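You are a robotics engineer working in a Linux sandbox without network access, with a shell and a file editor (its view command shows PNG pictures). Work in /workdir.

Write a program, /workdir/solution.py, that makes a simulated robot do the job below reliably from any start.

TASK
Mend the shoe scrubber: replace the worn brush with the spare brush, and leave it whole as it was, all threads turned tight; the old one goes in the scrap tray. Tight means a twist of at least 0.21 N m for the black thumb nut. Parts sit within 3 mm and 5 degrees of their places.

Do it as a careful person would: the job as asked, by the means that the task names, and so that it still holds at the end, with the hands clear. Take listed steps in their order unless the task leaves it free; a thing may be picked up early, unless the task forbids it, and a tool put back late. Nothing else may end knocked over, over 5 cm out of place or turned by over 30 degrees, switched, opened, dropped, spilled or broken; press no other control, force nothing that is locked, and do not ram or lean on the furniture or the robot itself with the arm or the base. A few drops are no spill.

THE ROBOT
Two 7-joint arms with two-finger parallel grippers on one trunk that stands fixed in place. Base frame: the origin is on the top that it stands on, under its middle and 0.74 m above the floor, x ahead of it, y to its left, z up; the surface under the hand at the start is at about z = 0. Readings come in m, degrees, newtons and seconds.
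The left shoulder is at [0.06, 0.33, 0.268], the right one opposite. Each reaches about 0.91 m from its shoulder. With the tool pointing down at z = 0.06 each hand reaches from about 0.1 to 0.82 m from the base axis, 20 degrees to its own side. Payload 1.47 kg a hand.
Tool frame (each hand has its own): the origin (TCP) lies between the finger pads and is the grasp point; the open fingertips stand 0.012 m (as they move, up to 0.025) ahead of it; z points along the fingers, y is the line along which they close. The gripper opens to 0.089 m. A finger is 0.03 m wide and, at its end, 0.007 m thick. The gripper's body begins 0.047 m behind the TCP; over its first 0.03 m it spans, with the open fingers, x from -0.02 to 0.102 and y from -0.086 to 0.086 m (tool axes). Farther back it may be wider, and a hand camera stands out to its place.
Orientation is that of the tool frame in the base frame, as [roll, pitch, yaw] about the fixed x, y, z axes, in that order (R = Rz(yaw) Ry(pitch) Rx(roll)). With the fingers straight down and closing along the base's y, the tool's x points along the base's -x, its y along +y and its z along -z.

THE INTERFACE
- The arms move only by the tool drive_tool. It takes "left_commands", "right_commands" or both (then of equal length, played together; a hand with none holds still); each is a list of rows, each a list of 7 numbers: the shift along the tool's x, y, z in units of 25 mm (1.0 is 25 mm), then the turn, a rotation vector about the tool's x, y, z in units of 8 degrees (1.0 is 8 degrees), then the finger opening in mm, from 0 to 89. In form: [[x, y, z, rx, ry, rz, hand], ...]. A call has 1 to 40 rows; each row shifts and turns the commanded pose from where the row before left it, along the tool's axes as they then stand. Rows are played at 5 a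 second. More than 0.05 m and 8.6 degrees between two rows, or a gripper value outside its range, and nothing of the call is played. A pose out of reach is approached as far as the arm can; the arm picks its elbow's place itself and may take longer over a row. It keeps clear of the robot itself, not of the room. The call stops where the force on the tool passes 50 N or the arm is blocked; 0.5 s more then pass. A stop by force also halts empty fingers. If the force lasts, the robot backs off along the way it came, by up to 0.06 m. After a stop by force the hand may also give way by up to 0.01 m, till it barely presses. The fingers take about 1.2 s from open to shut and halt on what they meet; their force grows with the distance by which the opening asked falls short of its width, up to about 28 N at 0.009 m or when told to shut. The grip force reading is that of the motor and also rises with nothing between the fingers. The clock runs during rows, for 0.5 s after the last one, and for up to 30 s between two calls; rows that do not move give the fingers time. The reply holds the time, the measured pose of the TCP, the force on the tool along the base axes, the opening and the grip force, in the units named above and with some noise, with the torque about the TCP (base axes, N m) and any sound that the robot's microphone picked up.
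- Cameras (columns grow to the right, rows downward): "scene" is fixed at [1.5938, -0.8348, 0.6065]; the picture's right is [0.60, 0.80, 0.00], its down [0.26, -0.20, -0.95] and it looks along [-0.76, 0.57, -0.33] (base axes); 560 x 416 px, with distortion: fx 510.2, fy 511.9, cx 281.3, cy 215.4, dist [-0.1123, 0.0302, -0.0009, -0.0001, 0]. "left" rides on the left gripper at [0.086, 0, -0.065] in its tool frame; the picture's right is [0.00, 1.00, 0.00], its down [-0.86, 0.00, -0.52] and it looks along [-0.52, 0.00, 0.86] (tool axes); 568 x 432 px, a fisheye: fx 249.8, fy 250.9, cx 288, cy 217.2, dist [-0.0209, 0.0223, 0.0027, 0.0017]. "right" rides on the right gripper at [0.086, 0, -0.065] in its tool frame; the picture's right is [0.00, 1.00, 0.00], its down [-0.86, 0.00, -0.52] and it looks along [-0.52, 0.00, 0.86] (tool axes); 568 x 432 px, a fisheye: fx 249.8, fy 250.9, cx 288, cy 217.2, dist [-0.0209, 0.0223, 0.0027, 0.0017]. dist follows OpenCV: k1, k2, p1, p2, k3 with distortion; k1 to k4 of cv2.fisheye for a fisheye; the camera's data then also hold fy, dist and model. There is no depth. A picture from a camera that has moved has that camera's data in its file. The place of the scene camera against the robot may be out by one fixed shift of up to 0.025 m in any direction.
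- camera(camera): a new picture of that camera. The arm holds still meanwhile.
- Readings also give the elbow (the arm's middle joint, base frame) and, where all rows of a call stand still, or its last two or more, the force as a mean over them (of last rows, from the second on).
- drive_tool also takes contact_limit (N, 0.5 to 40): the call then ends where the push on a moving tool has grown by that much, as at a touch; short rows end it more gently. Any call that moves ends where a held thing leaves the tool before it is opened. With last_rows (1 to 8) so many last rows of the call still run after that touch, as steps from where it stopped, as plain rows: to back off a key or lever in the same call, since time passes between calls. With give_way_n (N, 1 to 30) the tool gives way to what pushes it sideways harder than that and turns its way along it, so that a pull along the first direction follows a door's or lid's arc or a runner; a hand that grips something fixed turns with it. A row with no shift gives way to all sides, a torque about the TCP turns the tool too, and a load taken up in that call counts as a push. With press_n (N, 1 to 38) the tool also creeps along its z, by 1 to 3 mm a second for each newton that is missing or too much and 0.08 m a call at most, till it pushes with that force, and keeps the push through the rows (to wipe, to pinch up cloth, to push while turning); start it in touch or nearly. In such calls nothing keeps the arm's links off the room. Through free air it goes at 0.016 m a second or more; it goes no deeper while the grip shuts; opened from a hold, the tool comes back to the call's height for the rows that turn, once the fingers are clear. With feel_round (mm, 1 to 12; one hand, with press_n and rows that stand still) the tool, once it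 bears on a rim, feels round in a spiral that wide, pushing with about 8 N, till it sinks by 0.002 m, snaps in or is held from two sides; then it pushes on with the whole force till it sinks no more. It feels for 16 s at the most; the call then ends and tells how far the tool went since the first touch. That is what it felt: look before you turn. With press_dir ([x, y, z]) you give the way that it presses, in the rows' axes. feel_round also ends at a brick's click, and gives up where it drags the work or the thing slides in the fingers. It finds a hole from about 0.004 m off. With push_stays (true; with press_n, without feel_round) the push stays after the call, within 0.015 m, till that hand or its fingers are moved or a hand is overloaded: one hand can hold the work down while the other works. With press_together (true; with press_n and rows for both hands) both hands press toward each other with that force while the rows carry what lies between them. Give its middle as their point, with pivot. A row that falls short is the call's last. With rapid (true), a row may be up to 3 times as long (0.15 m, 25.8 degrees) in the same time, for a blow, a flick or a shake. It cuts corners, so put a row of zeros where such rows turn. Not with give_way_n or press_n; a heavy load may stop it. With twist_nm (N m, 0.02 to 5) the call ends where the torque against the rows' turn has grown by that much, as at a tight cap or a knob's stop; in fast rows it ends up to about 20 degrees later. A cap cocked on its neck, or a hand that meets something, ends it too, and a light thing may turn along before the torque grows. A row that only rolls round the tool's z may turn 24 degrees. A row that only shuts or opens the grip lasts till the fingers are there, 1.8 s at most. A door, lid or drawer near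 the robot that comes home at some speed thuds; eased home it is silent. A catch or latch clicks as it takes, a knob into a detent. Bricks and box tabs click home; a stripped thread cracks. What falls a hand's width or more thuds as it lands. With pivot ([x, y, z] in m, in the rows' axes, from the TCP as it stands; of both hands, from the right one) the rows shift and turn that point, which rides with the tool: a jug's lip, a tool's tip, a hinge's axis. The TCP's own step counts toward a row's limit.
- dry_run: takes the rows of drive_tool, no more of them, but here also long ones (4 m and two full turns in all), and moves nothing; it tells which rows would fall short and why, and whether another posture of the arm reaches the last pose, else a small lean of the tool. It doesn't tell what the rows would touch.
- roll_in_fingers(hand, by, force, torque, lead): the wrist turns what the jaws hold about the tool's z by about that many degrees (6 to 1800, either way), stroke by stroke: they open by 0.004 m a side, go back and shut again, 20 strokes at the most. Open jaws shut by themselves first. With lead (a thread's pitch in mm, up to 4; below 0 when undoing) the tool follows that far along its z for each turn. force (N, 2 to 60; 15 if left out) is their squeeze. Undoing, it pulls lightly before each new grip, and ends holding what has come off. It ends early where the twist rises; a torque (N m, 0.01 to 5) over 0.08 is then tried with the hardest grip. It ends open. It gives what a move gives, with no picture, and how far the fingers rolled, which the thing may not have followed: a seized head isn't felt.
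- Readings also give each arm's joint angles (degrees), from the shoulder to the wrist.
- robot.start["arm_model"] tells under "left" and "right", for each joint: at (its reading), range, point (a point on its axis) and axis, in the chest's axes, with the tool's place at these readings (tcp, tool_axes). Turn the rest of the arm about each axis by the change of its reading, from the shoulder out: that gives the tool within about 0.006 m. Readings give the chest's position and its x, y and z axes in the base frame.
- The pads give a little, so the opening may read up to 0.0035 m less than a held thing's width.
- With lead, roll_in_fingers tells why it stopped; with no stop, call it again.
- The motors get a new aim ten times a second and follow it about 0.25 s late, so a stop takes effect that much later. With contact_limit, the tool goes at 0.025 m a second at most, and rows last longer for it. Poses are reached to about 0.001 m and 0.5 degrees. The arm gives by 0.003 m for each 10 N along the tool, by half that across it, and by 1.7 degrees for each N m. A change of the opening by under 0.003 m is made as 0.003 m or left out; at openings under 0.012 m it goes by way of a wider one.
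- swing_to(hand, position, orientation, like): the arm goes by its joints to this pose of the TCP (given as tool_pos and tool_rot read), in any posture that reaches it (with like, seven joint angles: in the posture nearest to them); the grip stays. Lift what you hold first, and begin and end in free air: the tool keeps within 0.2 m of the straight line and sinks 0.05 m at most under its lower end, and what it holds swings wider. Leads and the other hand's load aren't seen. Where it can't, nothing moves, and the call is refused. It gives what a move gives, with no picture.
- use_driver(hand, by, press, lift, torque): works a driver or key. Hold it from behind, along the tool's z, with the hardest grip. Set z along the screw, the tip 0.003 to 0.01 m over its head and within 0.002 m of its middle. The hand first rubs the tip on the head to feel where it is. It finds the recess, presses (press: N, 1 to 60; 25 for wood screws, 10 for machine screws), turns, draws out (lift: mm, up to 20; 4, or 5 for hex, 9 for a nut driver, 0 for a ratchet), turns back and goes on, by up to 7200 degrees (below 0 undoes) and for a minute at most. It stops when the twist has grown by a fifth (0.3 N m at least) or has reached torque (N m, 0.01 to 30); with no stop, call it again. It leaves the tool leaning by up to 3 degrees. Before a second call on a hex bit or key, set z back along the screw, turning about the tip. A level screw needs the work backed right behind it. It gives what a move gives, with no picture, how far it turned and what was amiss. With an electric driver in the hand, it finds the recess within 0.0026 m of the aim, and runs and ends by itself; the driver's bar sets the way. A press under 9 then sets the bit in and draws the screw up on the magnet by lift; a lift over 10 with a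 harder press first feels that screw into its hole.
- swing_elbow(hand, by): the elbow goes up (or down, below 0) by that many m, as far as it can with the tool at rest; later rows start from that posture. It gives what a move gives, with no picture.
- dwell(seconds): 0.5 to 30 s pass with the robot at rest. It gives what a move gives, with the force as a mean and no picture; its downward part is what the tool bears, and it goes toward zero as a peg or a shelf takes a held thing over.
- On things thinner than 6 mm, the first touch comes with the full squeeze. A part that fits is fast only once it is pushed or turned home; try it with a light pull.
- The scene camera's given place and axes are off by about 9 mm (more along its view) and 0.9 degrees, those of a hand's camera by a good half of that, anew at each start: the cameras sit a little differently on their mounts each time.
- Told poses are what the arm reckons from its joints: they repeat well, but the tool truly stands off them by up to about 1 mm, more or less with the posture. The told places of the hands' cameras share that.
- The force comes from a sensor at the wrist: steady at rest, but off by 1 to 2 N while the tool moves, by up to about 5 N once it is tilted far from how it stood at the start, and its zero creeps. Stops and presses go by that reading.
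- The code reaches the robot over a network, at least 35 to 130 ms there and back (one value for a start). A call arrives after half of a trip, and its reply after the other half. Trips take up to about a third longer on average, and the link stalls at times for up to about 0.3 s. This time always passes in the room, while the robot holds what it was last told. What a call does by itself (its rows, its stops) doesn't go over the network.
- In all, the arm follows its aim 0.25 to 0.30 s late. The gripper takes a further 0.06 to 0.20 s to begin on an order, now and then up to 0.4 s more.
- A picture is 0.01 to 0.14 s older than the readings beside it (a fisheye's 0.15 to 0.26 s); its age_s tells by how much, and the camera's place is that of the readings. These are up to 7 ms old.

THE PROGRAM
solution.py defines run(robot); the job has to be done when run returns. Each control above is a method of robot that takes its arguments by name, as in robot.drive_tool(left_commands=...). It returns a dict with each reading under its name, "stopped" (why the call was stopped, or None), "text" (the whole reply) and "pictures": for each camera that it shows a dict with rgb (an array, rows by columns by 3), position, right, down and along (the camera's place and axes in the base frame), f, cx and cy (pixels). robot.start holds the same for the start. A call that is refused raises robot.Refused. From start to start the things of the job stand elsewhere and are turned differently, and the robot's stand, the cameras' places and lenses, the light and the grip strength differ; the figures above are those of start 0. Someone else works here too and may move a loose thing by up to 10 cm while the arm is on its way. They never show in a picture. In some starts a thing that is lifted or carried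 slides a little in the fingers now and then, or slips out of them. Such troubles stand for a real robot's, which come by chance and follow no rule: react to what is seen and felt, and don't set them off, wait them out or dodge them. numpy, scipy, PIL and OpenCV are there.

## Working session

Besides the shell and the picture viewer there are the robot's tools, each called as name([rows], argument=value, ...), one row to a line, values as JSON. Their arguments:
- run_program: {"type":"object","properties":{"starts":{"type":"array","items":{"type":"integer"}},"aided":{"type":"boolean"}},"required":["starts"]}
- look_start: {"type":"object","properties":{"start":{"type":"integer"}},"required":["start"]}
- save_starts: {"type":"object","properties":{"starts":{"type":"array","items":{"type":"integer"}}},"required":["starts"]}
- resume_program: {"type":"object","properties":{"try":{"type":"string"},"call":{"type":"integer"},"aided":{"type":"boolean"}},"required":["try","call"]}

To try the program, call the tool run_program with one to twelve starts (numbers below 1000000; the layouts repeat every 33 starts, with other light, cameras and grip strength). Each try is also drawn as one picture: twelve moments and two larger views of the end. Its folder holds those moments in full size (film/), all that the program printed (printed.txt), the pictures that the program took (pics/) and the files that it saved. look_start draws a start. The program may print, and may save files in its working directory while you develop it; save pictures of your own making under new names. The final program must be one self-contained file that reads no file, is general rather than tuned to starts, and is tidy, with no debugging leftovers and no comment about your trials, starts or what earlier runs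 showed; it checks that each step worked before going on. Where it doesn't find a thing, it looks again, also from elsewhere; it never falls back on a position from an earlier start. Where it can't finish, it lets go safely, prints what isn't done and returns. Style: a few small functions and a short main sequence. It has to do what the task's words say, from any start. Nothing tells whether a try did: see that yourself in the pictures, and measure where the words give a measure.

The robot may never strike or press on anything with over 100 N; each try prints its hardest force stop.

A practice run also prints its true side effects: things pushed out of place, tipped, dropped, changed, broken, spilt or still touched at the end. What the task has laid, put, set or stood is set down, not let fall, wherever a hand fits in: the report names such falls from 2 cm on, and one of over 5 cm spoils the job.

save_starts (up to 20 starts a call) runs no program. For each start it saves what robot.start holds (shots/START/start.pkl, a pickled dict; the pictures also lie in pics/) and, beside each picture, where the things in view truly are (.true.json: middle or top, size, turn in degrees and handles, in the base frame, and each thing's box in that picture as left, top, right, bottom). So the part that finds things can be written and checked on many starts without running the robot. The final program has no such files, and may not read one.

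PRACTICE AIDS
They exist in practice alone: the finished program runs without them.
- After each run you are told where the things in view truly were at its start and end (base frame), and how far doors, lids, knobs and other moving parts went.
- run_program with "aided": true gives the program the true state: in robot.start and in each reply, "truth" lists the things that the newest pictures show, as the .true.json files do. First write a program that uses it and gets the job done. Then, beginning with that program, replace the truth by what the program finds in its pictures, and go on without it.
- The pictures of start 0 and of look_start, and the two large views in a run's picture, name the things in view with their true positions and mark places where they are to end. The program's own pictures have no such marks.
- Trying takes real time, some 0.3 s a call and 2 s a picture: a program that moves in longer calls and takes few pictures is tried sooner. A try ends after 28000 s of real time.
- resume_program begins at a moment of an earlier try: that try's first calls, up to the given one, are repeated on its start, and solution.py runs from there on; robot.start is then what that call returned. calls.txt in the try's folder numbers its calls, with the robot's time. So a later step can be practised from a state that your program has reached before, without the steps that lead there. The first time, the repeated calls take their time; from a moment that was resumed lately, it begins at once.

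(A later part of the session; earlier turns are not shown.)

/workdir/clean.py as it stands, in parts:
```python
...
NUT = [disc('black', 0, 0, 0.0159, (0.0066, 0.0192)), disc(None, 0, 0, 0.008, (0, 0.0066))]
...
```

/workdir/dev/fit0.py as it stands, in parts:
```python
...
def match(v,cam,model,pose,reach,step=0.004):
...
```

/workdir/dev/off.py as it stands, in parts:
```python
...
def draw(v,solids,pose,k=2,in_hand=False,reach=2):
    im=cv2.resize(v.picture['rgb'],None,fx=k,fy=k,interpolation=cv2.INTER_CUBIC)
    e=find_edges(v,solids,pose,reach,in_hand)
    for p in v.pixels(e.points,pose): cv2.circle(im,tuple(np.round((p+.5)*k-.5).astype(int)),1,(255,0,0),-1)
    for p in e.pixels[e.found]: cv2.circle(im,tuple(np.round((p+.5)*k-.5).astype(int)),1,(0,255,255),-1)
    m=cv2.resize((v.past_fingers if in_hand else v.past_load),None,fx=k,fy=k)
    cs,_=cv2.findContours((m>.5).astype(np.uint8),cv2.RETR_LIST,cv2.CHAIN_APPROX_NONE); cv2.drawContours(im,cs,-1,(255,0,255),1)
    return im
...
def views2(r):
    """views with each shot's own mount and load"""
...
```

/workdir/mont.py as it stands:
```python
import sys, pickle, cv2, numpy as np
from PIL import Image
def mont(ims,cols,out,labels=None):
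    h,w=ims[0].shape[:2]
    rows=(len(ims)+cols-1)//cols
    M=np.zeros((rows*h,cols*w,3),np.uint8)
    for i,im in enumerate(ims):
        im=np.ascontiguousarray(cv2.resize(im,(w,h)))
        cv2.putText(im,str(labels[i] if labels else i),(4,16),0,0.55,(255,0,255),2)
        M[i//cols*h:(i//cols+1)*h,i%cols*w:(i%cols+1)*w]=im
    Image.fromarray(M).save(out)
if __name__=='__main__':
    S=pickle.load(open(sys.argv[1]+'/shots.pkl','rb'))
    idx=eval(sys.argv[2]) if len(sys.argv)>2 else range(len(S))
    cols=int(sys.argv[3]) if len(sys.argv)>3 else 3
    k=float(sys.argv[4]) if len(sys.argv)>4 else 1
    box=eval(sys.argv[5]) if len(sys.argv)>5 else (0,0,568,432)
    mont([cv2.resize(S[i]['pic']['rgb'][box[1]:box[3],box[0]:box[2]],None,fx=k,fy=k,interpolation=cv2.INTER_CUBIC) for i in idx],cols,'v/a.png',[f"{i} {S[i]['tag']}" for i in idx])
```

View /workdir/v/a.png

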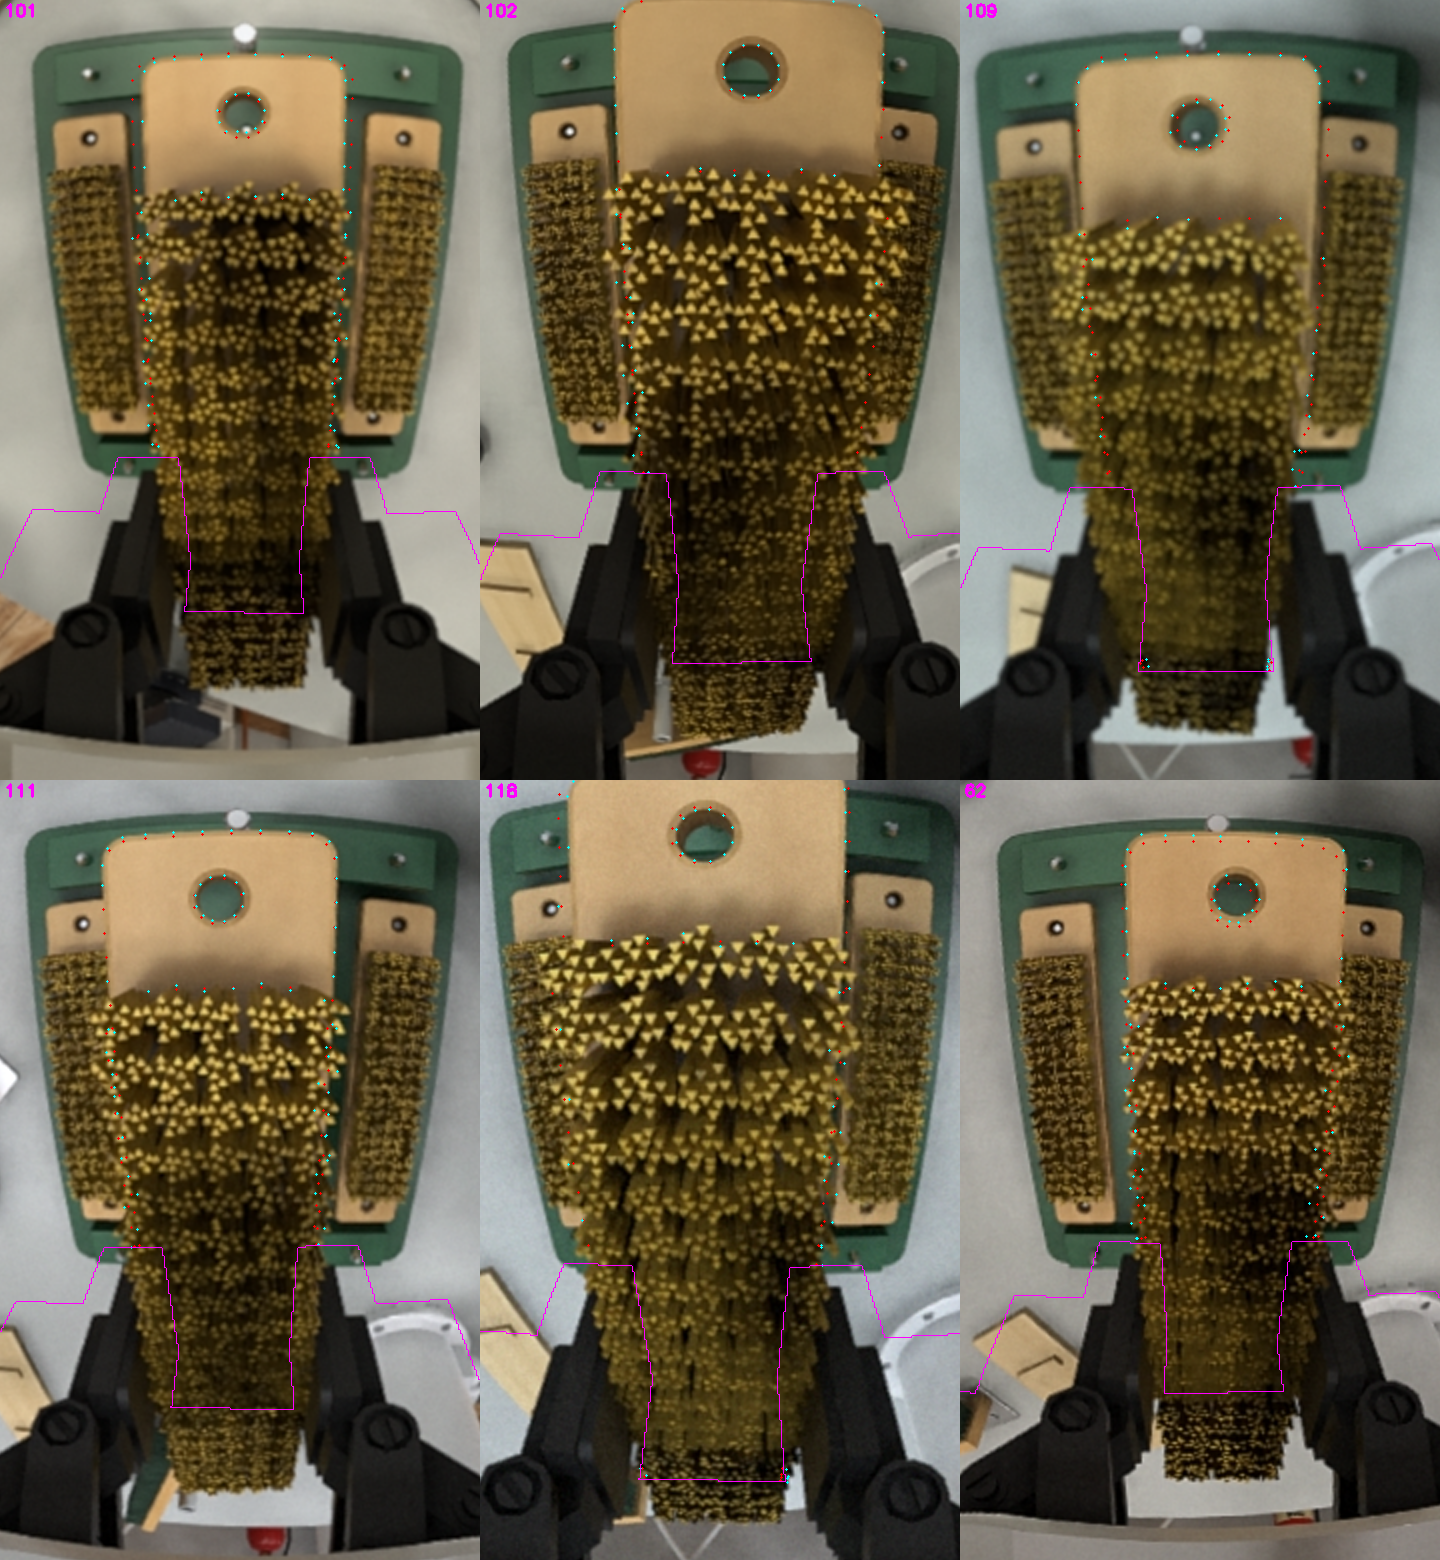

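```bash
cd /workdir; ls runs/015_start62; cat runs/015_start62/printed.txt; ./lg 015_start62 "#32[0-9] t6" 42 150 | grep -v "fit \|look\|search"; grep -B14 -A3 "no footing" runs/015_start62/log.txt | sed -E 's/ q \[[^]]*\]//' | cut -c1-190
```

```text
bare.pkl
calls.txt
film
film.png
log.txt
pics
printed.txt
shots.pkl
solution.py
Trying again: the side brush found no footing.
Trying again: the spare brush does not go home.
The scrubber is mended.
  #320 t658 l spin<twist<screw_on n15 [188.0, 208.9, 116.4] [-179.7, 0.9, 175.2] F [-0.2, 0.2, 0.4] Tz -0.05 w 0.0315 
  #321 t659 l grip<swing_back<screw_on n1 [188.0, 208.9, 116.4] [-179.7, 0.9, 175.3] F [0.5, -0.6, -0.1] Tz -0.02 w 0.0425 
  #322 t663 l spin<swing_back<screw_on n15 [187.8, 208.5, 116.4] [179.0, 0.3, 97.7] F [0.2, -0.7, -0.2] Tz -0.02 w 0.0425 
  #323 t664 l grip<screw_on<put_on n1 [187.6, 208.4, 116.4] [179.1, 0.3, 97.6] F [-0.9, -1.0, 0.2] Tz -0.02 w 0.032 
  #324 t668 l spin<twist<screw_on n15 [188.0, 209.0, 115.0] [-179.6, 0.8, 175.2] F [-1.1, 4.3, 1.8] Tz -0.05 w 0.0315 
  #325 t670 l grip<swing_back<screw_on n1 [188.0, 209.0, 115.0] [-179.6, 0.8, 175.1] F [0.2, -0.6, 0.0] Tz -0.03 w 0.0415 
  #326 t674 l spin<swing_back<screw_on n15 [188.0, 209.2, 115.1] [178.9, 0.4, 98.0] F [0.4, -0.6, 0.0] Tz -0.03 w 0.0415 
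  #327 t675 l grip<screw_on<put_on n1 [187.5, 209.1, 115.2] [179.1, 0.4, 98.0] F [-2.1, -0.9, 0.6] Tz -0.02 w 0.0305 
  #328 t680 l spin<twist<screw_on n15 [187.7, 209.2, 114.0] [-179.5, 0.8, 175.7] F [0.3, 0.6, 0.7] Tz -0.05 w 0.03 
  #329 t681 l grip<swing_back<screw_on n1 [187.7, 209.2, 114.0] [-179.6, 0.8, 175.2] F [0.3, -0.6, 0.0] Tz -0.02 w 0.0415 
  #330 t685 l spin<swing_back<screw_on n15 [187.6, 209.7, 113.5] [179.1, 0.6, 97.8] F [0.3, -0.6, 0.0] Tz -0.02 w 0.0415 
  #331 t686 l grip<screw_on<put_on n1 [187.4, 209.5, 113.5] [179.1, 0.6, 97.9] F [0.5, -0.4, 0.0] Tz -0.02 w 0.0312 
  #332 t691 l spin<twist<screw_on n15 [187.3, 209.2, 112.4] [-179.7, 0.8, 175.4] F [0.4, -0.4, 0.7] Tz -0.06 w 0.0307 
  #333 t692 l grip<swing_back<screw_on n1 [187.3, 209.2, 112.3] [-179.7, 0.8, 175.5] F [0.2, -0.8, 0.2] Tz -0.02 w 0.0415 
  #334 t696 l spin<swing_back<screw_on n15 [187.3, 209.4, 113.7] [179.1, 0.4, 97.5] F [0.2, -0.6, -0.1] Tz -0.02 w 0.0415 
  #335 t697 l grip<screw_on<put_on n1 [187.4, 209.2, 114.0] [179.1, 0.4, 97.4] F [-0.3, -1.6, 0.2] Tz -0.06 w 0.032 
  #336 t701 l spin<twist<screw_on n14 [187.4, 209.1, 112.2] [-179.7, 1.0, 175.4] F [-0.5, 0.6, 0.2] Tz 0.02 w 0.0315 
  #337 t702 l grip<swing_back<screw_on n1 [187.5, 209.1, 112.2] [-179.6, 1.0, 175.4] F [0.1, -0.5, 0.2] Tz -0.03 w 0.0415 
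  #338 t706 l spin<swing_back<screw_on n15 [187.3, 209.4, 112.3] [179.2, 0.7, 97.7] F [0.3, -0.4, 0.0] Tz -0.03 w 0.0415 
  #339 t707 l grip<screw_on<put_on n1 [187.5, 209.4, 112.4] [179.1, 0.7, 97.6] F [1.5, -0.4, 0.4] Tz -0.02 w 0.0315 
  #340 t711 l spin<twist<screw_on n15 [187.3, 209.2, 111.2] [-179.6, 1.0, 175.6] F [0.1, -1.5, 0.9] Tz -0.06 w 0.0312 
  #341 t712 l grip<swing_back<screw_on n1 [187.2, 209.2, 111.1] [-179.7, 1.0, 175.5] F [0.3, -0.6, -0.1] Tz -0.03 w 0.042 
  #342 t716 l spin<swing_back<screw_on n14 [187.4, 209.3, 111.4] [179.0, 0.5, 97.6] F [0.3, -0.6, 0.0] Tz -0.03 w 0.042 
  #343 t717 l grip<screw_on<put_on n1 [187.4, 209.3, 111.5] [178.9, 0.5, 97.5] F [0.8, -0.6, 1.6] Tz -0.03 w 0.0295 
  #344 t719 l spin<twist<screw_on n38 [187.6, 209.3, 111.4] [179.2, 0.1, 66.9] F [1.0, -2.6, -0.1] Tz -0.1 w 0.0295 stopped in row 7 (left hand): the 
  #345 t720 l grip<swing_back<screw_on n1 [187.7, 209.2, 111.3] [179.3, 0.0, 66.9] F [0.2, -0.5, 0.1] Tz -0.02 w 0.0415 
  #346 t722 l spin<swing_back<screw_on n4 [187.6, 209.0, 111.3] [179.2, 0.4, 97.9] F [0.2, -0.5, 0.0] Tz -0.03 w 0.0415 
  #347 t723 l grip<screw_on<put_on n1 [187.6, 208.9, 111.5] [179.3, 0.4, 97.9] F [-0.2, -0.6, 0.5] Tz -0.02 w 0.0315 
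  #348 t724 l spin<twist<tighten n3 [187.6, 208.9, 111.5] [179.3, 0.4, 94.0] F [1.0, 1.1, 0.5] Tz 0.12 w 0.0315 
  #349 t726 l spin<twist<tighten n3 [187.6, 209.0, 111.4] [179.4, 0.5, 90.2] F [0.5, -1.6, 0.0] Tz 0.12 w 0.0315 
  #350 t727 l spin<twist<tighten n3 [187.7, 209.0, 111.3] [179.5, 0.6, 86.4] F [-3.1, -2.1, 1.3] Tz 0.07 w 0.0315 
  #351 t728 l spin<twist<tighten n3 [187.6, 209.0, 111.1] [179.3, 0.5, 82.3] F [0.9, -0.1, 0.7] Tz 0.26 w 0.0315 
  #352 t730 l spin<twist<tighten n3 [187.6, 209.0, 111.1] [179.4, 0.4, 78.3] F [1.2, -1.9, 0.0] Tz 0.31 w 0.0315 
  #353 t731 l spin<twist<tighten n3 [187.6, 209.1, 111.0] [179.3, 0.4, 74.5] F [-4.0, -1.2, 0.0] Tz 0.25 w 0.0315 
  #354 t732 l spin<twist<tighten n3 [187.7, 209.6, 111.0] [179.3, 0.3, 70.5] F [2.2, -2.1, 0.1] Tz 0.36 w 0.0315 
  #355 t733 l grip<screw_on<put_on n1 [187.8, 209.5, 112.0] [179.2, 0.3, 69.8] F [0.3, -0.5, -0.1] Tz -0.02 w 0.0445 
  #356 t735 l rise<screw_on<put_on n5 [187.4, 208.8, 189.6] [179.2, 0.3, 69.8] F [0.2, -0.4, -0.2] Tz -0.03 w 0.0445 
>> put_on ['thumb nut']
>> take ['thumb nut']
  #357 t738 l rise<go_home<take n9 [187.2, 208.8, 360.0] [179.2, 0.3, 69.9] F [0.2, -0.6, -0.1] Tz -0.02 w 0.0445 
  #358 t741 l swing [144.7, 650.5, 360.5] [179.9, 0.1, 74.8] None
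  #359 t744 r fly<take<bring n12 [298.9, -87.7, 191.0] [179.9, -0.2, 75.1] F [-0.7, 0.5, 0.2] Tz -0.01 w 0.05 
   fit confirm 1 (181.1 100.6 0.0|0.0 0.0 86.2) -> (181.1 100.3 0.0|0.0 0.0 86.2) share 0.78
  #165 t356 l take<take_off<persist n2 [175.3, 14.6, 120.1] [-179.9, 0.1, -3.6] F [0.0, -0.2, -0.2] Tz -0.01 w 0.0795 
  #166 t359 l creep<take<take_off n11 [175.9, 14.5, 74.5] [-179.9, 0.1, -4.1] F [0.1, -0.3, 0.0] Tz -0.02 w 0.0795 
  #167 t361 l grip<take<take_off n1 [175.8, 14.6, 74.6] [-179.9, -0.4, -4.0] F [-0.3, 0.2, 0.1] Tz 0.05 w 0.0612 
  #168 t365 l creep<take<take_off n16 [175.3, 14.8, 150.3] [-179.9, -0.4, -4.1] F [0.0, -0.1, -2.8] Tz -0.04 w 0.0612 
  #169 t366 l rise<take<take_off n3 [176.2, 14.8, 190.0] [179.8, -0.1, -4.2] F [-0.2, -0.3, -2.7] Tz -0.01 w 0.0612 
>> park ['left']
>> set_down ['left', '']
  #170 t370 l fly<set_down<park n16 [348.8, -40.5, 190.3] [-179.9, 0.1, -120.0] F [-0.1, 0.0, -2.7] Tz -0.02 w 0.0612 
  #171 t370 look 26 set_down
   fit check_load 1 (329.9 -29.5 136.7|-0.1 0.1 150.0) -> (330.0 -29.7 136.6|-1.1 0.1 150.4) share 0.69
   held (0.1 21.8 53.7|179.0 -0.0 89.6) [([0.481, 0.433, 0.031], 120.0, 0), ([0.347, -0.039, 0.168], 150.0, 1)]
  #172 t371 l set_down<park<take_off n2 [348.9, -40.1, 189.1] [-179.9, -1.2, -120.0] F [0.2, -0.1, -2.7] Tz -0.01 w 0.0612 
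  #173 t377 l creep<set_down<park n27 [349.3, -39.1, 73.5] [180.0, -1.1, -120.5] F [0.1, -0.4, -2.5] Tz -0.02 w 0.0612 stopped in row 26 (left hand): the force on the tool changed by as much
!! set_down Mishap('the side brush found no footing')
>> take_off ['side brush']
>> park ['left']
>> set_down ['left', '']
```

```bash
cd /workdir; grep "sight thumb" runs/015_start62/log.txt | cut -c1-160; python3 mont.py runs/015_start62 "[26,27]" 2 1
```

```text
   sight thumb nut True [([0.36, 0.111, 0.011], -25.0, 0), ([0.174, -0.007, 0.094], -94.0, 0)]
   sight thumb nut True [([0.36, 0.111, 0.011], -25.0, 0), ([0.299, -0.089, 0.011], -70.0, 0)]
   sight thumb nut True [([0.36, 0.111, 0.011], -25.0, 0), ([0.299, -0.089, 0.011], -70.0, 0)]
   sight thumb nut True [([0.188, 0.209, 0.093], -24.0, 0), ([0.299, -0.089, 0.011], -70.0, 0)]
```

View /workdir/v/a.png

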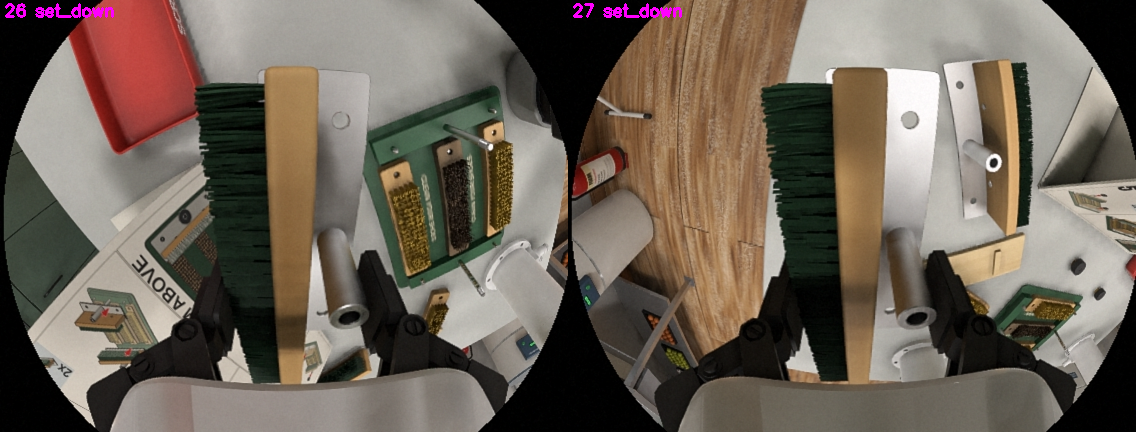

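```bash
cd /workdir; for r in 014_start0 014_start5 015_start105; do echo == $r; grep -B5 -m1 "left the tool" runs/$r/log.txt | sed -E 's/ q \[[^]]*\]//; s/<persist//' | cut -c1-330; done; grep -c "left the tool" runs/*/log.txt | grep -v ":0"
```

```text
== 014_start0
  #185 t368 look 32 take
   fit confirm 1 (596.1 -167.9 0.0|0.0 0.0 36.9) -> (596.1 -167.4 0.0|0.0 0.0 36.8) share 0.71
  #186 t369 r take<bring<scrap n2 [584.2, -176.0, 79.1] [179.7, 0.0, 36.9] F [-0.3, 0.0, 0.2] Tz 0.01 w 0.0545 
  #187 t372 r creep<take<bring n11 [583.7, -176.5, 34.2] [-179.8, 0.2, 36.9] F [-0.1, -0.1, 0.4] Tz 0.0 w 0.0545 
  #188 t373 r grip<take<bring n1 [583.8, -176.6, 34.4] [-179.8, 0.2, 36.9] F [0.1, -0.6, 0.3] Tz -0.05 w 0.0355 
  #189 t377 r creep<take<bring n19 [584.2, -175.9, 113.5] [-179.8, 0.1, 36.9] F [-0.3, -0.5, 0.0] Tz 0.01 w 0.0235 stopped in row 17 (right hand): the held thing left the tool; the commanded pose is now the measured one
== 014_start5
  #238 t466 r take<bring<scrap n2 [433.1, -283.2, 72.1] [179.9, -35.0, -82.1] F [-0.1, 0.1, -0.3] Tz 0.01 w 0.0547 
  #239 t468 r creep<take<bring n11 [433.7, -284.6, 30.6] [180.0, -35.0, -81.6] F [-0.3, 0.1, 0.4] Tz 0.03 w 0.0547 stopped in row 11 (right hand): the force on the tool changed by as much as was asked; the commanded pose now lies on the row's line, as far along as the tool got
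  #240 t469 r take<bring<scrap n2 [433.3, -284.8, 32.5] [179.9, -35.0, -81.6] F [-0.2, -0.3, -0.5] Tz 0.02 w 0.0547 
  #241 t471 r grip<take<bring n1 [433.5, -284.7, 32.7] [180.0, -35.0, -81.6] F [0.4, 0.0, 0.1] Tz 0.02 w 0.0356 
  #242 t472 r creep<take<bring n5 [433.3, -284.5, 52.6] [179.9, -34.9, -81.6] F [-0.2, -0.3, -1.2] Tz 0.02 w 0.0356 
  #243 t474 r rise<take<bring n7 [433.1, -284.6, 166.9] [-180.0, -34.9, -81.6] F [-0.4, 0.1, -0.8] Tz 0.03 w 0.0239 stopped in row 6 (right hand): the held thing left the tool; the commanded pose is now the measured one
== 015_start105
>> set_down ['left', '']
  #75 t153 l fly<set_down<park n16 [280.7, -40.5, 189.9] [179.6, -0.1, -30.0] F [-0.8, 0.3, -0.6] Tz 0.0 w 0.0296 
  #76 t153 look 14 set_down
   fit check_load 1 (280.6 -40.7 161.9|-0.3 -0.3 -60.0) -> (280.0 -40.9 161.5|-0.9 0.8 -60.0) share 1.00
   held (-0.5 0.5 28.4|179.4 -1.1 30.0) [([0.24, 0.285, 0.093], -87.0, 0), ([0.281, -0.041, 0.118], 38.0, 11)]
  #77 t154 l set_down<park<take_off n2 [280.9, -40.2, 190.0] [179.7, -0.1, -29.9] F [-0.5, 0.2, -0.3] Tz 0.0 w 0.0184 heard: thud | stopped in row 1 (left hand): the held thing left the tool; the commanded pose is now the measured one
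runs/014_start0/log.txt:1
runs/014_start5/log.txt:1
runs/015_start105/log.txt:1
```

```bash
cd /workdir; cat > dev/t7.py <<'EOF'
exec(open('/workdir/dev/off.py').read())
ims=[];lab=[]
for r in ['015_start101','015_start102','015_start109','015_start118']:
    V=views2(r)
    for tag in ('set_down','line_up'):
        v=[v for v in V if v.load=='thumb nut' and v.tag==tag][0]
        im=draw(v,NUT,v.tool@v.held,3,True,5)[620:1200,630:1080]; ims.append(im); lab.append(r[9:])
mont(ims,4,'/workdir/v/a.png',lab)
EOF
python3 dev/t7.py
```

```text
(no output)
```

View /workdir/v/a.png

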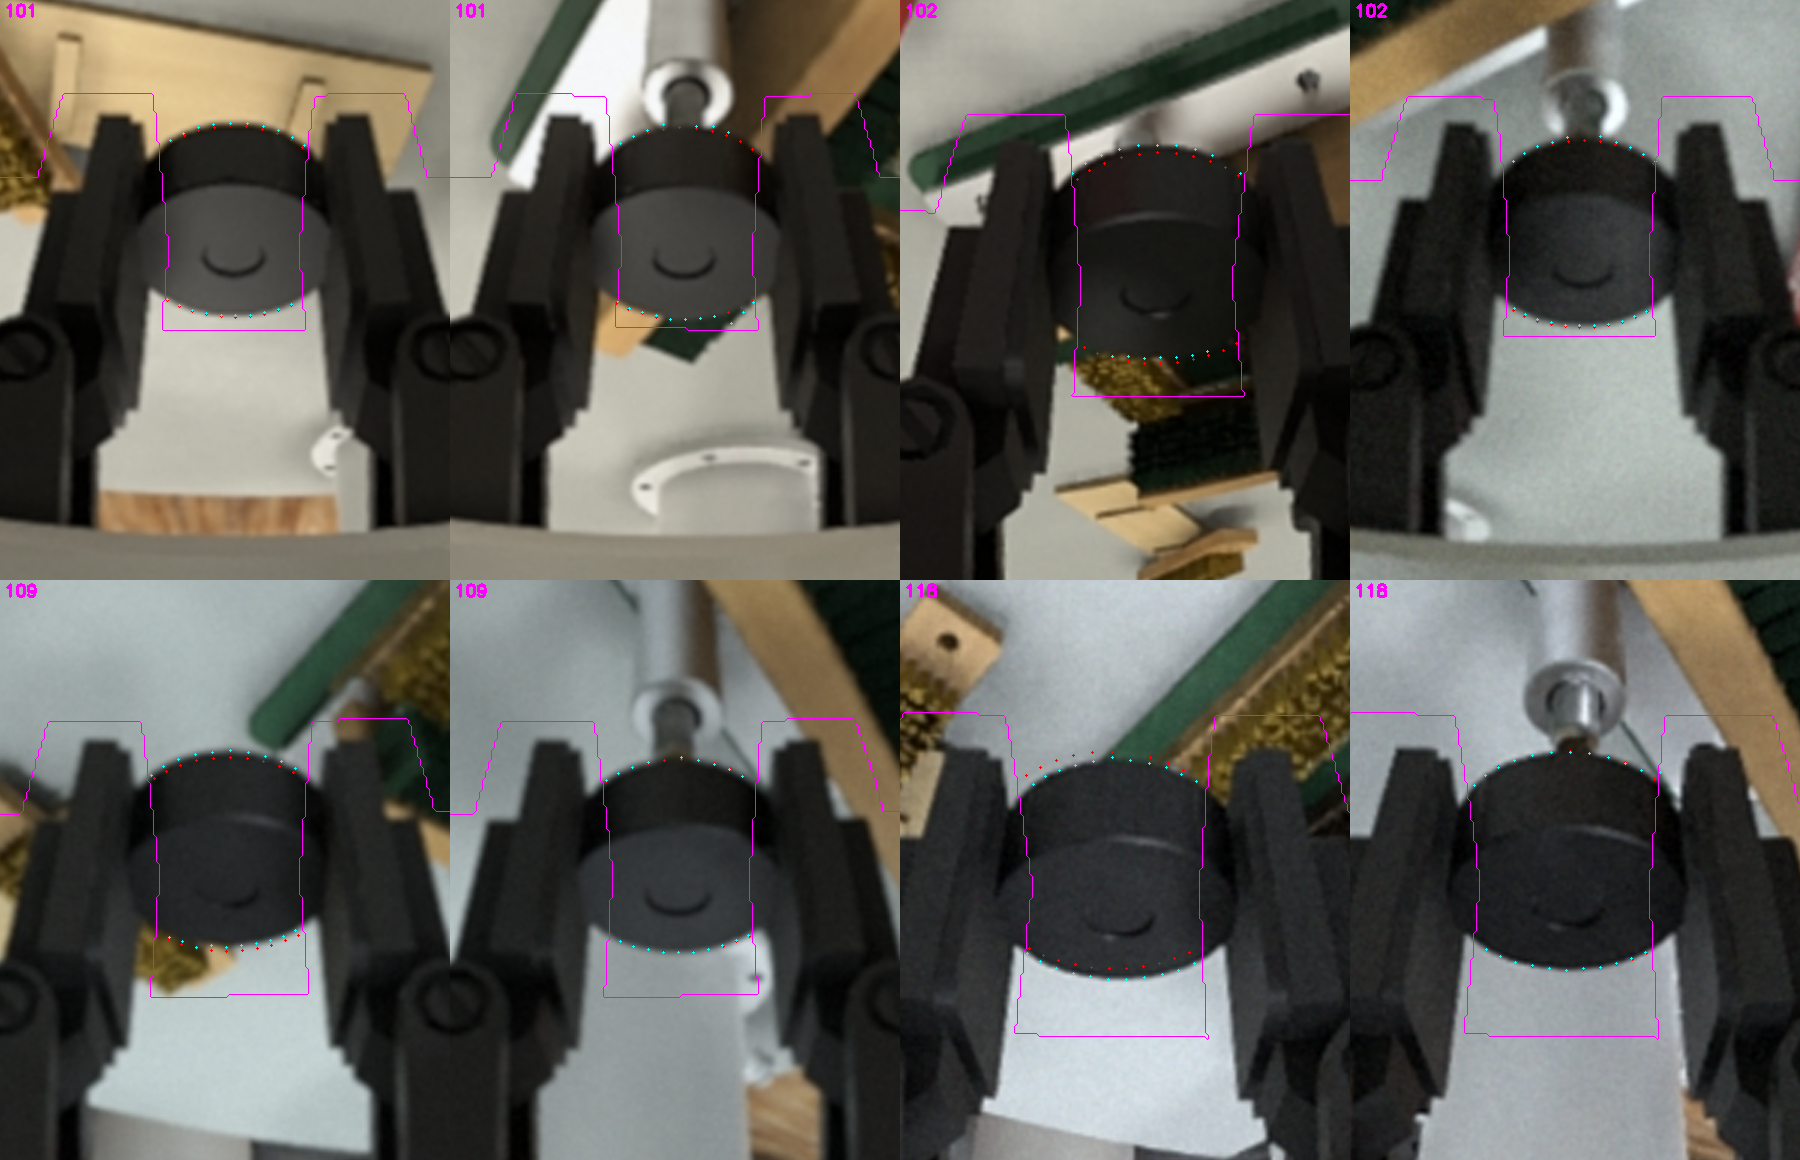

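```bash
cd /workdir; cat > dev/held.py <<'EOF'
import re,glob,sys,numpy as np
for f in sorted(glob.glob('runs/%s_*/log.txt'%(sys.argv[1] if len(sys.argv)>1 else '01[345]'))):
    cur=None; out=[]; pos=None
    for l in open(f):
        m=re.match(r">> take \['(.*)'\]",l)
        if m: cur=m.group(1); first=True
        m=re.match(r'  #\d+ t\d+ [lr] \S+ n\d+ (\[[^]]*\])',l)
        if m: pos=np.array(eval(m.group(1)))
        m=re.match(r'   held \((.*?)\) (\[.*)',l)
        if m and first:
            v=[float(x) for x in m.group(1).replace('|',' ').split()]
            tr=eval(m.group(2)); first=False
            if not tr: continue
            t=min(tr,key=lambda t:np.linalg.norm(np.array(t[0])*1000-pos))
            d=pos-np.array(t[0])*1000
            out.append('%s z%.0f:%.0f xy%.0f t%d'%(cur[:2],v[2],d[2]+{'th':10.5,'si':31,'wo':13,'sp':14.5}[cur[:2]],np.hypot(*d[:2]),t[2]))
    print(f[5:-8],'|'.join(out))
EOF
python3 dev/held.py 01[45]
```

```text
014_start0 th z28:28 xy0 t0|th z29:29 xy0 t0|si z54:54 xy2 t0|si z55:54 xy2 t0
014_start1 th z28:28 xy0 t0|th z26:27 xy0 t0|si z54:54 xy2 t0|si z55:54 xy3 t0|wo z29:24 xy15 t0|wo z31:22 xy19 t0
014_start118 th z27:26 xy1 t1
014_start23 th z27:28 xy1 t0|th z28:28 xy1 t0|si z55:54 xy3 t1|si z54:53 xy2 t0|wo z29:24 xy16 t0
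014_start41 th z28:28 xy0 t0
014_start5 th z27:28 xy1 t0|th z28:29 xy0 t0|si z54:54 xy2 t0|si z55:54 xy2 t0|wo z30:26 xy16 t2|wo z57:26 xy55 t0|wo z58:26 xy61 t0|wo z57:28 xy58 t2|wo z30:27 xy15 t2
014_start62 th z28:28 xy1 t1|th z29:29 xy0 t0|si z54:53 xy3 t0|si z55:55 xy3 t0|wo z29:25 xy13 t0
014_start77 th z29:29 xy1 t0|th z28:28 xy0 t0|si z57:59 xy5 t0|si z55:55 xy2 t0|wo z29:25 xy10 t0|wo z53:25 xy50 t1
015_start101 th z28:28 xy1 t0|th z27:28 xy0 t0|si z55:54 xy3 t1|si z54:53 xy4 t0|wo z31:24 xy13 t0|sp z32:32 xy16 t3|si z56:57 xy3 t0|si z56:54 xy3 t0|th z28:28 xy2 t1|th z27:27 xy0 t0
015_start102 th z28:29 xy0 t0|th z28:30 xy0 t0|si z54:54 xy2 t0|si z54:55 xy2 t0|wo z28:24 xy14 t0|sp z26:26 xy15 t2|si z54:54 xy2 t0|si z55:55 xy2 t0|th z28:28 xy1 t0|th z27:28 xy1 t0
015_start103 th z28:28 xy1 t0|th z28:29 xy0 t0|si z55:55 xy3 t1|si z54:54 xy3 t1|wo z30:25 xy16 t1|sp z27:25 xy15 t1|si z54:54 xy3 t0|si z54:54 xy3 t0|th z28:29 xy2 t1|th z27:28 xy1 t1
015_start105 th z28:82 xy1 t11
015_start108 
015_start109 th z28:28 xy1 t0|th z29:30 xy0 t1|si z60:59 xy3 t0|si z59:58 xy3 t0|wo z31:28 xy17 t3|sp z27:27 xy14 t6|si z55:54 xy3 t0|si z59:59 xy3 t0|th z28:28 xy1 t0|th z28:29 xy1 t0
015_start111 th z28:28 xy0 t0|th z29:29 xy1 t0|si z54:54 xy3 t0|si z54:54 xy2 t0|wo z30:24 xy14 t0|sp z24:25 xy15 t3
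015_start118 th z28:27 xy2 t0|th z28:29 xy1 t0|si z53:53 xy4 t0|si z54:53 xy2 t1|wo z26:23 xy14 t1|sp z26:29 xy14 t0|si z55:55 xy4 t0|si z56:56 xy2 t1|th z29:29 xy1 t1|th z27:28 xy1 t0
015_start41 th z29:29 xy1 t0|th z28:28 xy1 t0|si z54:54 xy3 t0|si z55:55 xy2 t1|wo z29:25 xy14 t1|wo z59:26 xy59 t0|sp z30:29 xy17 t1|si z55:54 xy3 t0|si z54:55 xy3 t0|th z28:28 xy1 t0|th z28:28 xy1 t0
015_start62 th z27:28 xy0 t1|th z28:28 xy1 t0|si z54:53 xy3 t0|si z54:53 xy2 t1|wo z27:24 xy14 t0|sp z24:26 xy16 t1|si z54:53 xy3 t0|si z55:54 xy2 t0|th z28:28 xy1 t0|th z28:28 xy1 t1
```

```bash
cd /workdir; for f in runs/01[45]_*/log.txt; do awk -v f=$f '/^>> put_on/{p=$0} /slide_home<put_on/{ if ($0 ~ /since the first touch/) {match($0,/first touch: \[[^]]*\]/); s=substr($0,RSTART,RLENGTH); match(prev,/\] \[/); print f, p, $8, s, ($0 ~ /50 N \(/ ? "STOP":""), "prev z", pz}; pz=$8}' $f; done; echo; grep -h -A0 "creep<slide_home" runs/015_start{101,102,109,118,41,62}/log.txt | awk '{print $8, $13,$14,$15,$17}' | tr '\n' ';'
```

```text
runs/015_start101/log.txt >> put_on ['spare brush'] 36.6] first touch: [-0.0016, 0.0004, -0.002]  prev z 38.8]
runs/015_start102/log.txt >> put_on ['side brush'] 76.3] first touch: [-0.0017, 0.0018, -0.0734]  prev z 149.7]
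runs/015_start103/log.txt >> put_on ['spare brush'] 32.1] first touch: [-0.0013, 0.0013, -0.0019] STOP prev z 34.1]
runs/015_start109/log.txt >> put_on ['side brush'] 74.7] first touch: [-0.0012, 0.0026, -0.075]  prev z 150.2]
runs/015_start109/log.txt >> put_on ['side brush'] 80.3] first touch: [-0.0016, 0.0001, 0.0]  prev z 155.3]
runs/015_start109/log.txt >> put_on ['thumb nut'] 118.8] first touch: [-0.0018, -0.0002, -0.0057]  prev z 124.6]
runs/015_start111/log.txt >> put_on ['spare brush'] 33.1] first touch: [-0.0003, 0.0009, -0.0003]  prev z 43.0]
runs/015_start111/log.txt >> put_on ['spare brush'] 33.4] first touch: [-0.0019, -0.0019, 0.0]  prev z 33.5]
runs/015_start111/log.txt >> put_on ['spare brush'] 33.9] first touch: [0.0003, 0.0015, 0.0002]  prev z 33.9]
runs/015_start111/log.txt >> put_on ['spare brush'] 34.2] first touch: [0.0011, 0.002, 0.0002] STOP prev z 34.1]
runs/015_start111/log.txt >> put_on ['spare brush'] 34.3] first touch: [-0.0001, 0.0012, -0.0059] STOP prev z 41.2]
runs/015_start118/log.txt >> put_on ['spare brush'] 37.1] first touch: [0.0013, 0.0012, -0.0004]  prev z 37.9]
runs/015_start118/log.txt >> put_on ['side brush'] 75.9] first touch: [0.0025, 0.0027, -0.0749]  prev z 150.8]
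runs/015_start118/log.txt >> put_on ['side brush'] 76.5] first touch: [0.0021, 0.0002, -0.0746]  prev z 151.2]
runs/015_start41/log.txt >> put_on ['spare brush'] 34.5] first touch: [-0.0006, -0.0004, -0.0019]  prev z 36.5]
runs/015_start41/log.txt >> put_on ['spare brush'] 33.4] first touch: [-0.0014, -0.0012, -0.0009]  prev z 34.3]
runs/015_start62/log.txt >> put_on ['spare brush'] 33.6] first touch: [0.001, 0.0003, -0.0047]  prev z 40.1]
runs/015_start62/log.txt >> put_on ['side brush'] 74.3] first touch: [0.0, 0.0013, -0.0004]  prev z 149.7]

39.5] [-1.5, 0.2, 4.5] -0.09;38.8] [-0.5, -0.3, 1.2] -0.05;    ;36.5] [4.3, -5.3, 2.6] -0.52;36.5] [1.2, -0.6, -0.7] -0.04;    ;82.2] [0.0, -0.1, -2.0] 0.0;78.1] [0.2, 0.0, -2.3] -0.01;    ;82.5] [-3.0, -0.7, -1.1] -0.02;76.0] [-0.4, -0.5, -2.3] 0.01;    ;122.3] [0.0, 0.0, -0.2] 0.0;119.0] [0.1, -0.3, -0.4] 0.01;    ;122.9] [-0.6, -0.5, 0.9] 0.0;117.8] [0.0, -0.1, 0.6] 0.01;    ;38.5] [0.2, 0.0, -0.8] 0.01;33.9] [0.1, 0.2, 0.6] -0.02;    ;79.7] [1.0, 0.2, -2.8] 0.0;74.6] [0.2, 0.0, -2.6] 0.0;    ;149.7] [0.8, 0.2, -3.0] 0.0;    ;79.7] [1.5, -0.1, -2.9] -0.01;76.6] [1.4, -0.2, -2.9] 0.0;    ;124.5] [0.7, -0.3, 0.1] 0.0;118.9] [0.6, 0.2, 0.3] 0.0;    ;122.6] [-0.2, 0.0, -0.2] 0.0;118.2] [0.6, -0.3, 0.7] 0.0;    ;40.5] [0.5, -0.6, -0.4] 0.04;34.7] [0.0, -0.1, 1.0] 0.04;    ;150.2] [-0.2, -0.1, -1.7] 0.02;    ;80.9] [0.4, -0.4, -2.0] 0.01;74.8] [0.4, -0.3, -2.2] 0.02;    ;155.3] [0.3, 0.3, -3.1] 0.0;    ;85.2] [-0.3, 0.4, -2.9] -0.04;80.0] [0.2, 0.6, -3.0] -0.03;    ;124.6] [0.2, -0.5, 1.0] 0.01;118.5] [-2.8, 2.2, 1.7] 0.0;    ;124.6] [0.1, 0.1, -0.2] 0.01;    ;118.8] [0.0, 0.2, -0.8] 0.0;    ;40.1] [0.1, 0.4, 3.2] 0.02;37.9] [0.5, 0.4, 0.8] -0.03;    ;38.5] [0.0, 0.1, -0.9] 0.01;37.2] [-0.9, 1.2, 1.0] -0.09;    ;40.2] [0.5, 0.3, -0.6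] -0.01;37.0] [0.2, 0.6, 0.0] 0.01;    ;150.8] [0.0, 0.5, -2.3] 0.02;    ;79.8] [0.2, -0.2, -2.4] -0.01;75.9] [0.4, -0.1, -2.1] -0.01;    ;151.2] [0.1, 0.3, -1.8] 0.01;    ;80.3] [0.2, 0.2, -2.2] 0.01;76.3] [0.3, 0.1, -2.1] 0.01;    ;124.3] [0.6, -0.2, 0.3] 0.01;120.3] [0.8, -0.3, 0.8] 0.02;    ;122.3] [-0.3, -0.1, -0.6] -0.01;117.7] [-0.6, 0.2, -0.1] 0.0;    ;38.4] [-1.2, 0.0, 3.9] -0.06;36.5] [0.4, 0.0, 0.5] 0.0;    ;34.5] [3.5, 2.2, 2.6] 0.05;34.6] [4.0, 1.4, -0.9] 0.04;    ;36.1] [0.6, 0.5, -0.8] 0.0;34.3] [-0.3, 0.4, 0.2] 0.0;    ;33.4] [2.6, 1.5, 5.9] 1.13;33.5] [0.3, -0.2, 0.3] 0.27;    ;81.3] [0.6, 0.4, -2.7] 0.0;75.8] [0.2, 1.2, 2.1] -0.02;    ;80.6] [0.4, 0.3, -2.8] 0.0;75.5] [0.1, 0.0, -2.7] 0.0;    ;122.8] [0.4, 1.2, -0.5] 0.0;118.9] [0.6, 1.7, 0.4] 0.02;    ;123.5] [-0.1, 0.1, -0.4] 0.01;118.6] [0.2, -0.1, 0.0] 0.0;    ;40.1] [2.7, 0.6, -0.7] -0.17;    ;33.6] [0.0, -0.7, -0.7] -0.03;    ;36.4] [0.6, -1.7, -0.7] -0.13;33.6] [0.3, 0.1, 1.8] -0.2;    ;149.7] [0.3, -0.6, -2.6] -0.02;    ;78.6] [0.0, -0.5, -2.5] -0.03;74.2] [0.1, -0.2, -2.6] -0.02;    ;80.6] [0.1, -0.5, -2.7] -0.02;75.7] [0.1, -0.5, -2.4] -0.01;    ;122.7] [0.1, -0.4, -0.5] -0.01;118.4] [0.3, -0.9, 0.1] -0.02;    ;123.1] [-0.3, 1.6, 1.5] -0.01;118.4] [0.1, 1.3, 1.8] 0.01;
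```

```bash
cd /workdir; ./lg 015_start105 "left the tool" 30 170; python3 mont.py runs/015_start105 "[15,16,17,18,19,20]" 3 1
```

```text
  #77 t154 l set_down<park<take_off n2 [280.9, -40.2, 190.0] [179.7, -0.1, -29.9] F [-0.5, 0.2, -0.3] Tz 0.0 w 0.0184 heard: thud | stopped in row 1 (left hand): the held
!! set_down Mishap('the thumb nut slipped out of the fingers')
>> take_off ['thumb nut']
>> take ['thumb nut']
  #78 t155 l fly<take<take_off n3 [279.5, -40.2, 189.5] [179.8, -0.1, -60.0] F [-0.4, 0.0, -0.4] Tz 0.0 w 0.0496 
  #79 t157 l fly<look_round<locate n7 [281.1, -40.9, 190.5] [180.0, 0.0, -169.4] F [-0.4, 0.4, -0.2] Tz 0.0 w 0.0496 
  #80 t157 look 15 look_round
  #81 t159 l fly<look_round<locate n7 [279.4, -40.9, 189.7] [-179.9, 0.2, -59.0] F [-0.3, -0.1, -0.3] Tz 0.0 w 0.0496 
  #82 t159 look 16 look_round
  #83 t161 l fly<look_round<locate n7 [280.3, -40.6, 190.2] [179.8, -0.1, 50.8] F [-0.7, 0.3, -0.3] Tz 0.0 w 0.0496 
  #84 t161 look 17 look_round
   search [(0.3, 185, 79, -59), (0.24, 265, 79, -59), (0.21, 330, 54, -59), (0.18, 215, 49, -59)]
   sight thumb nut False [([0.24, 0.285, 0.093], -87.0, 0), ([0.349, -0.22, 0.015], 94.0, 90)]
  #85 t163 l fly<look_round<locate n4 [280.6, -40.1, 360.4] [-179.9, 0.1, 50.7] F [-0.4, 0.2, 0.0] Tz 0.0 w 0.0496 
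  #86 t163 look 18 look_round
  #87 t165 l fly<look_round<locate n7 [280.0, -40.7, 359.1] [179.8, 0.2, -59.5] F [-0.4, 0.5, -0.2] Tz 0.0 w 0.0496 
  #88 t165 look 19 look_round
  #89 t167 l fly<look_round<locate n7 [280.4, -40.5, 360.1] [-179.8, 0.1, -169.1] F [-0.5, 0.3, 0.0] Tz 0.0 w 0.0496 
  #90 t167 look 20 look_round
   search [(0.69, 355, -210, -59), (0.49, 540, 189, -59), (0.41, 500, 124, -59), (0.39, 550, 64, -59)]
!! take Mishap('the thumb nut is not to be seen where it was')
>> take_off ['thumb nut']
>> take ['thumb nut']
!! take Trouble('no hand can get at the thumb nut')
>> withdraw []
  #91 t169 l grip<withdraw n1 [280.1, -40.9, 360.9] [-179.8, 0.1, -169.1] F [-0.5, 0.3, -0.3] Tz 0.0 w 0.0796 
  #92 t172 l swing [144.6, 650.1, 360.2] [179.8, 0.0, 75.1] None
  #93 t173 r grip<withdraw n1 [144.4, -649.9, 360.0] [-179.9, 0.2, -75.0] F [0.2, 0.0, 0.2] Tz -0.02 w 0.08 
  #94 t174 r swing [144.4, -649.9, 360.0] [-179.9, 0.2, -75.0] None
```

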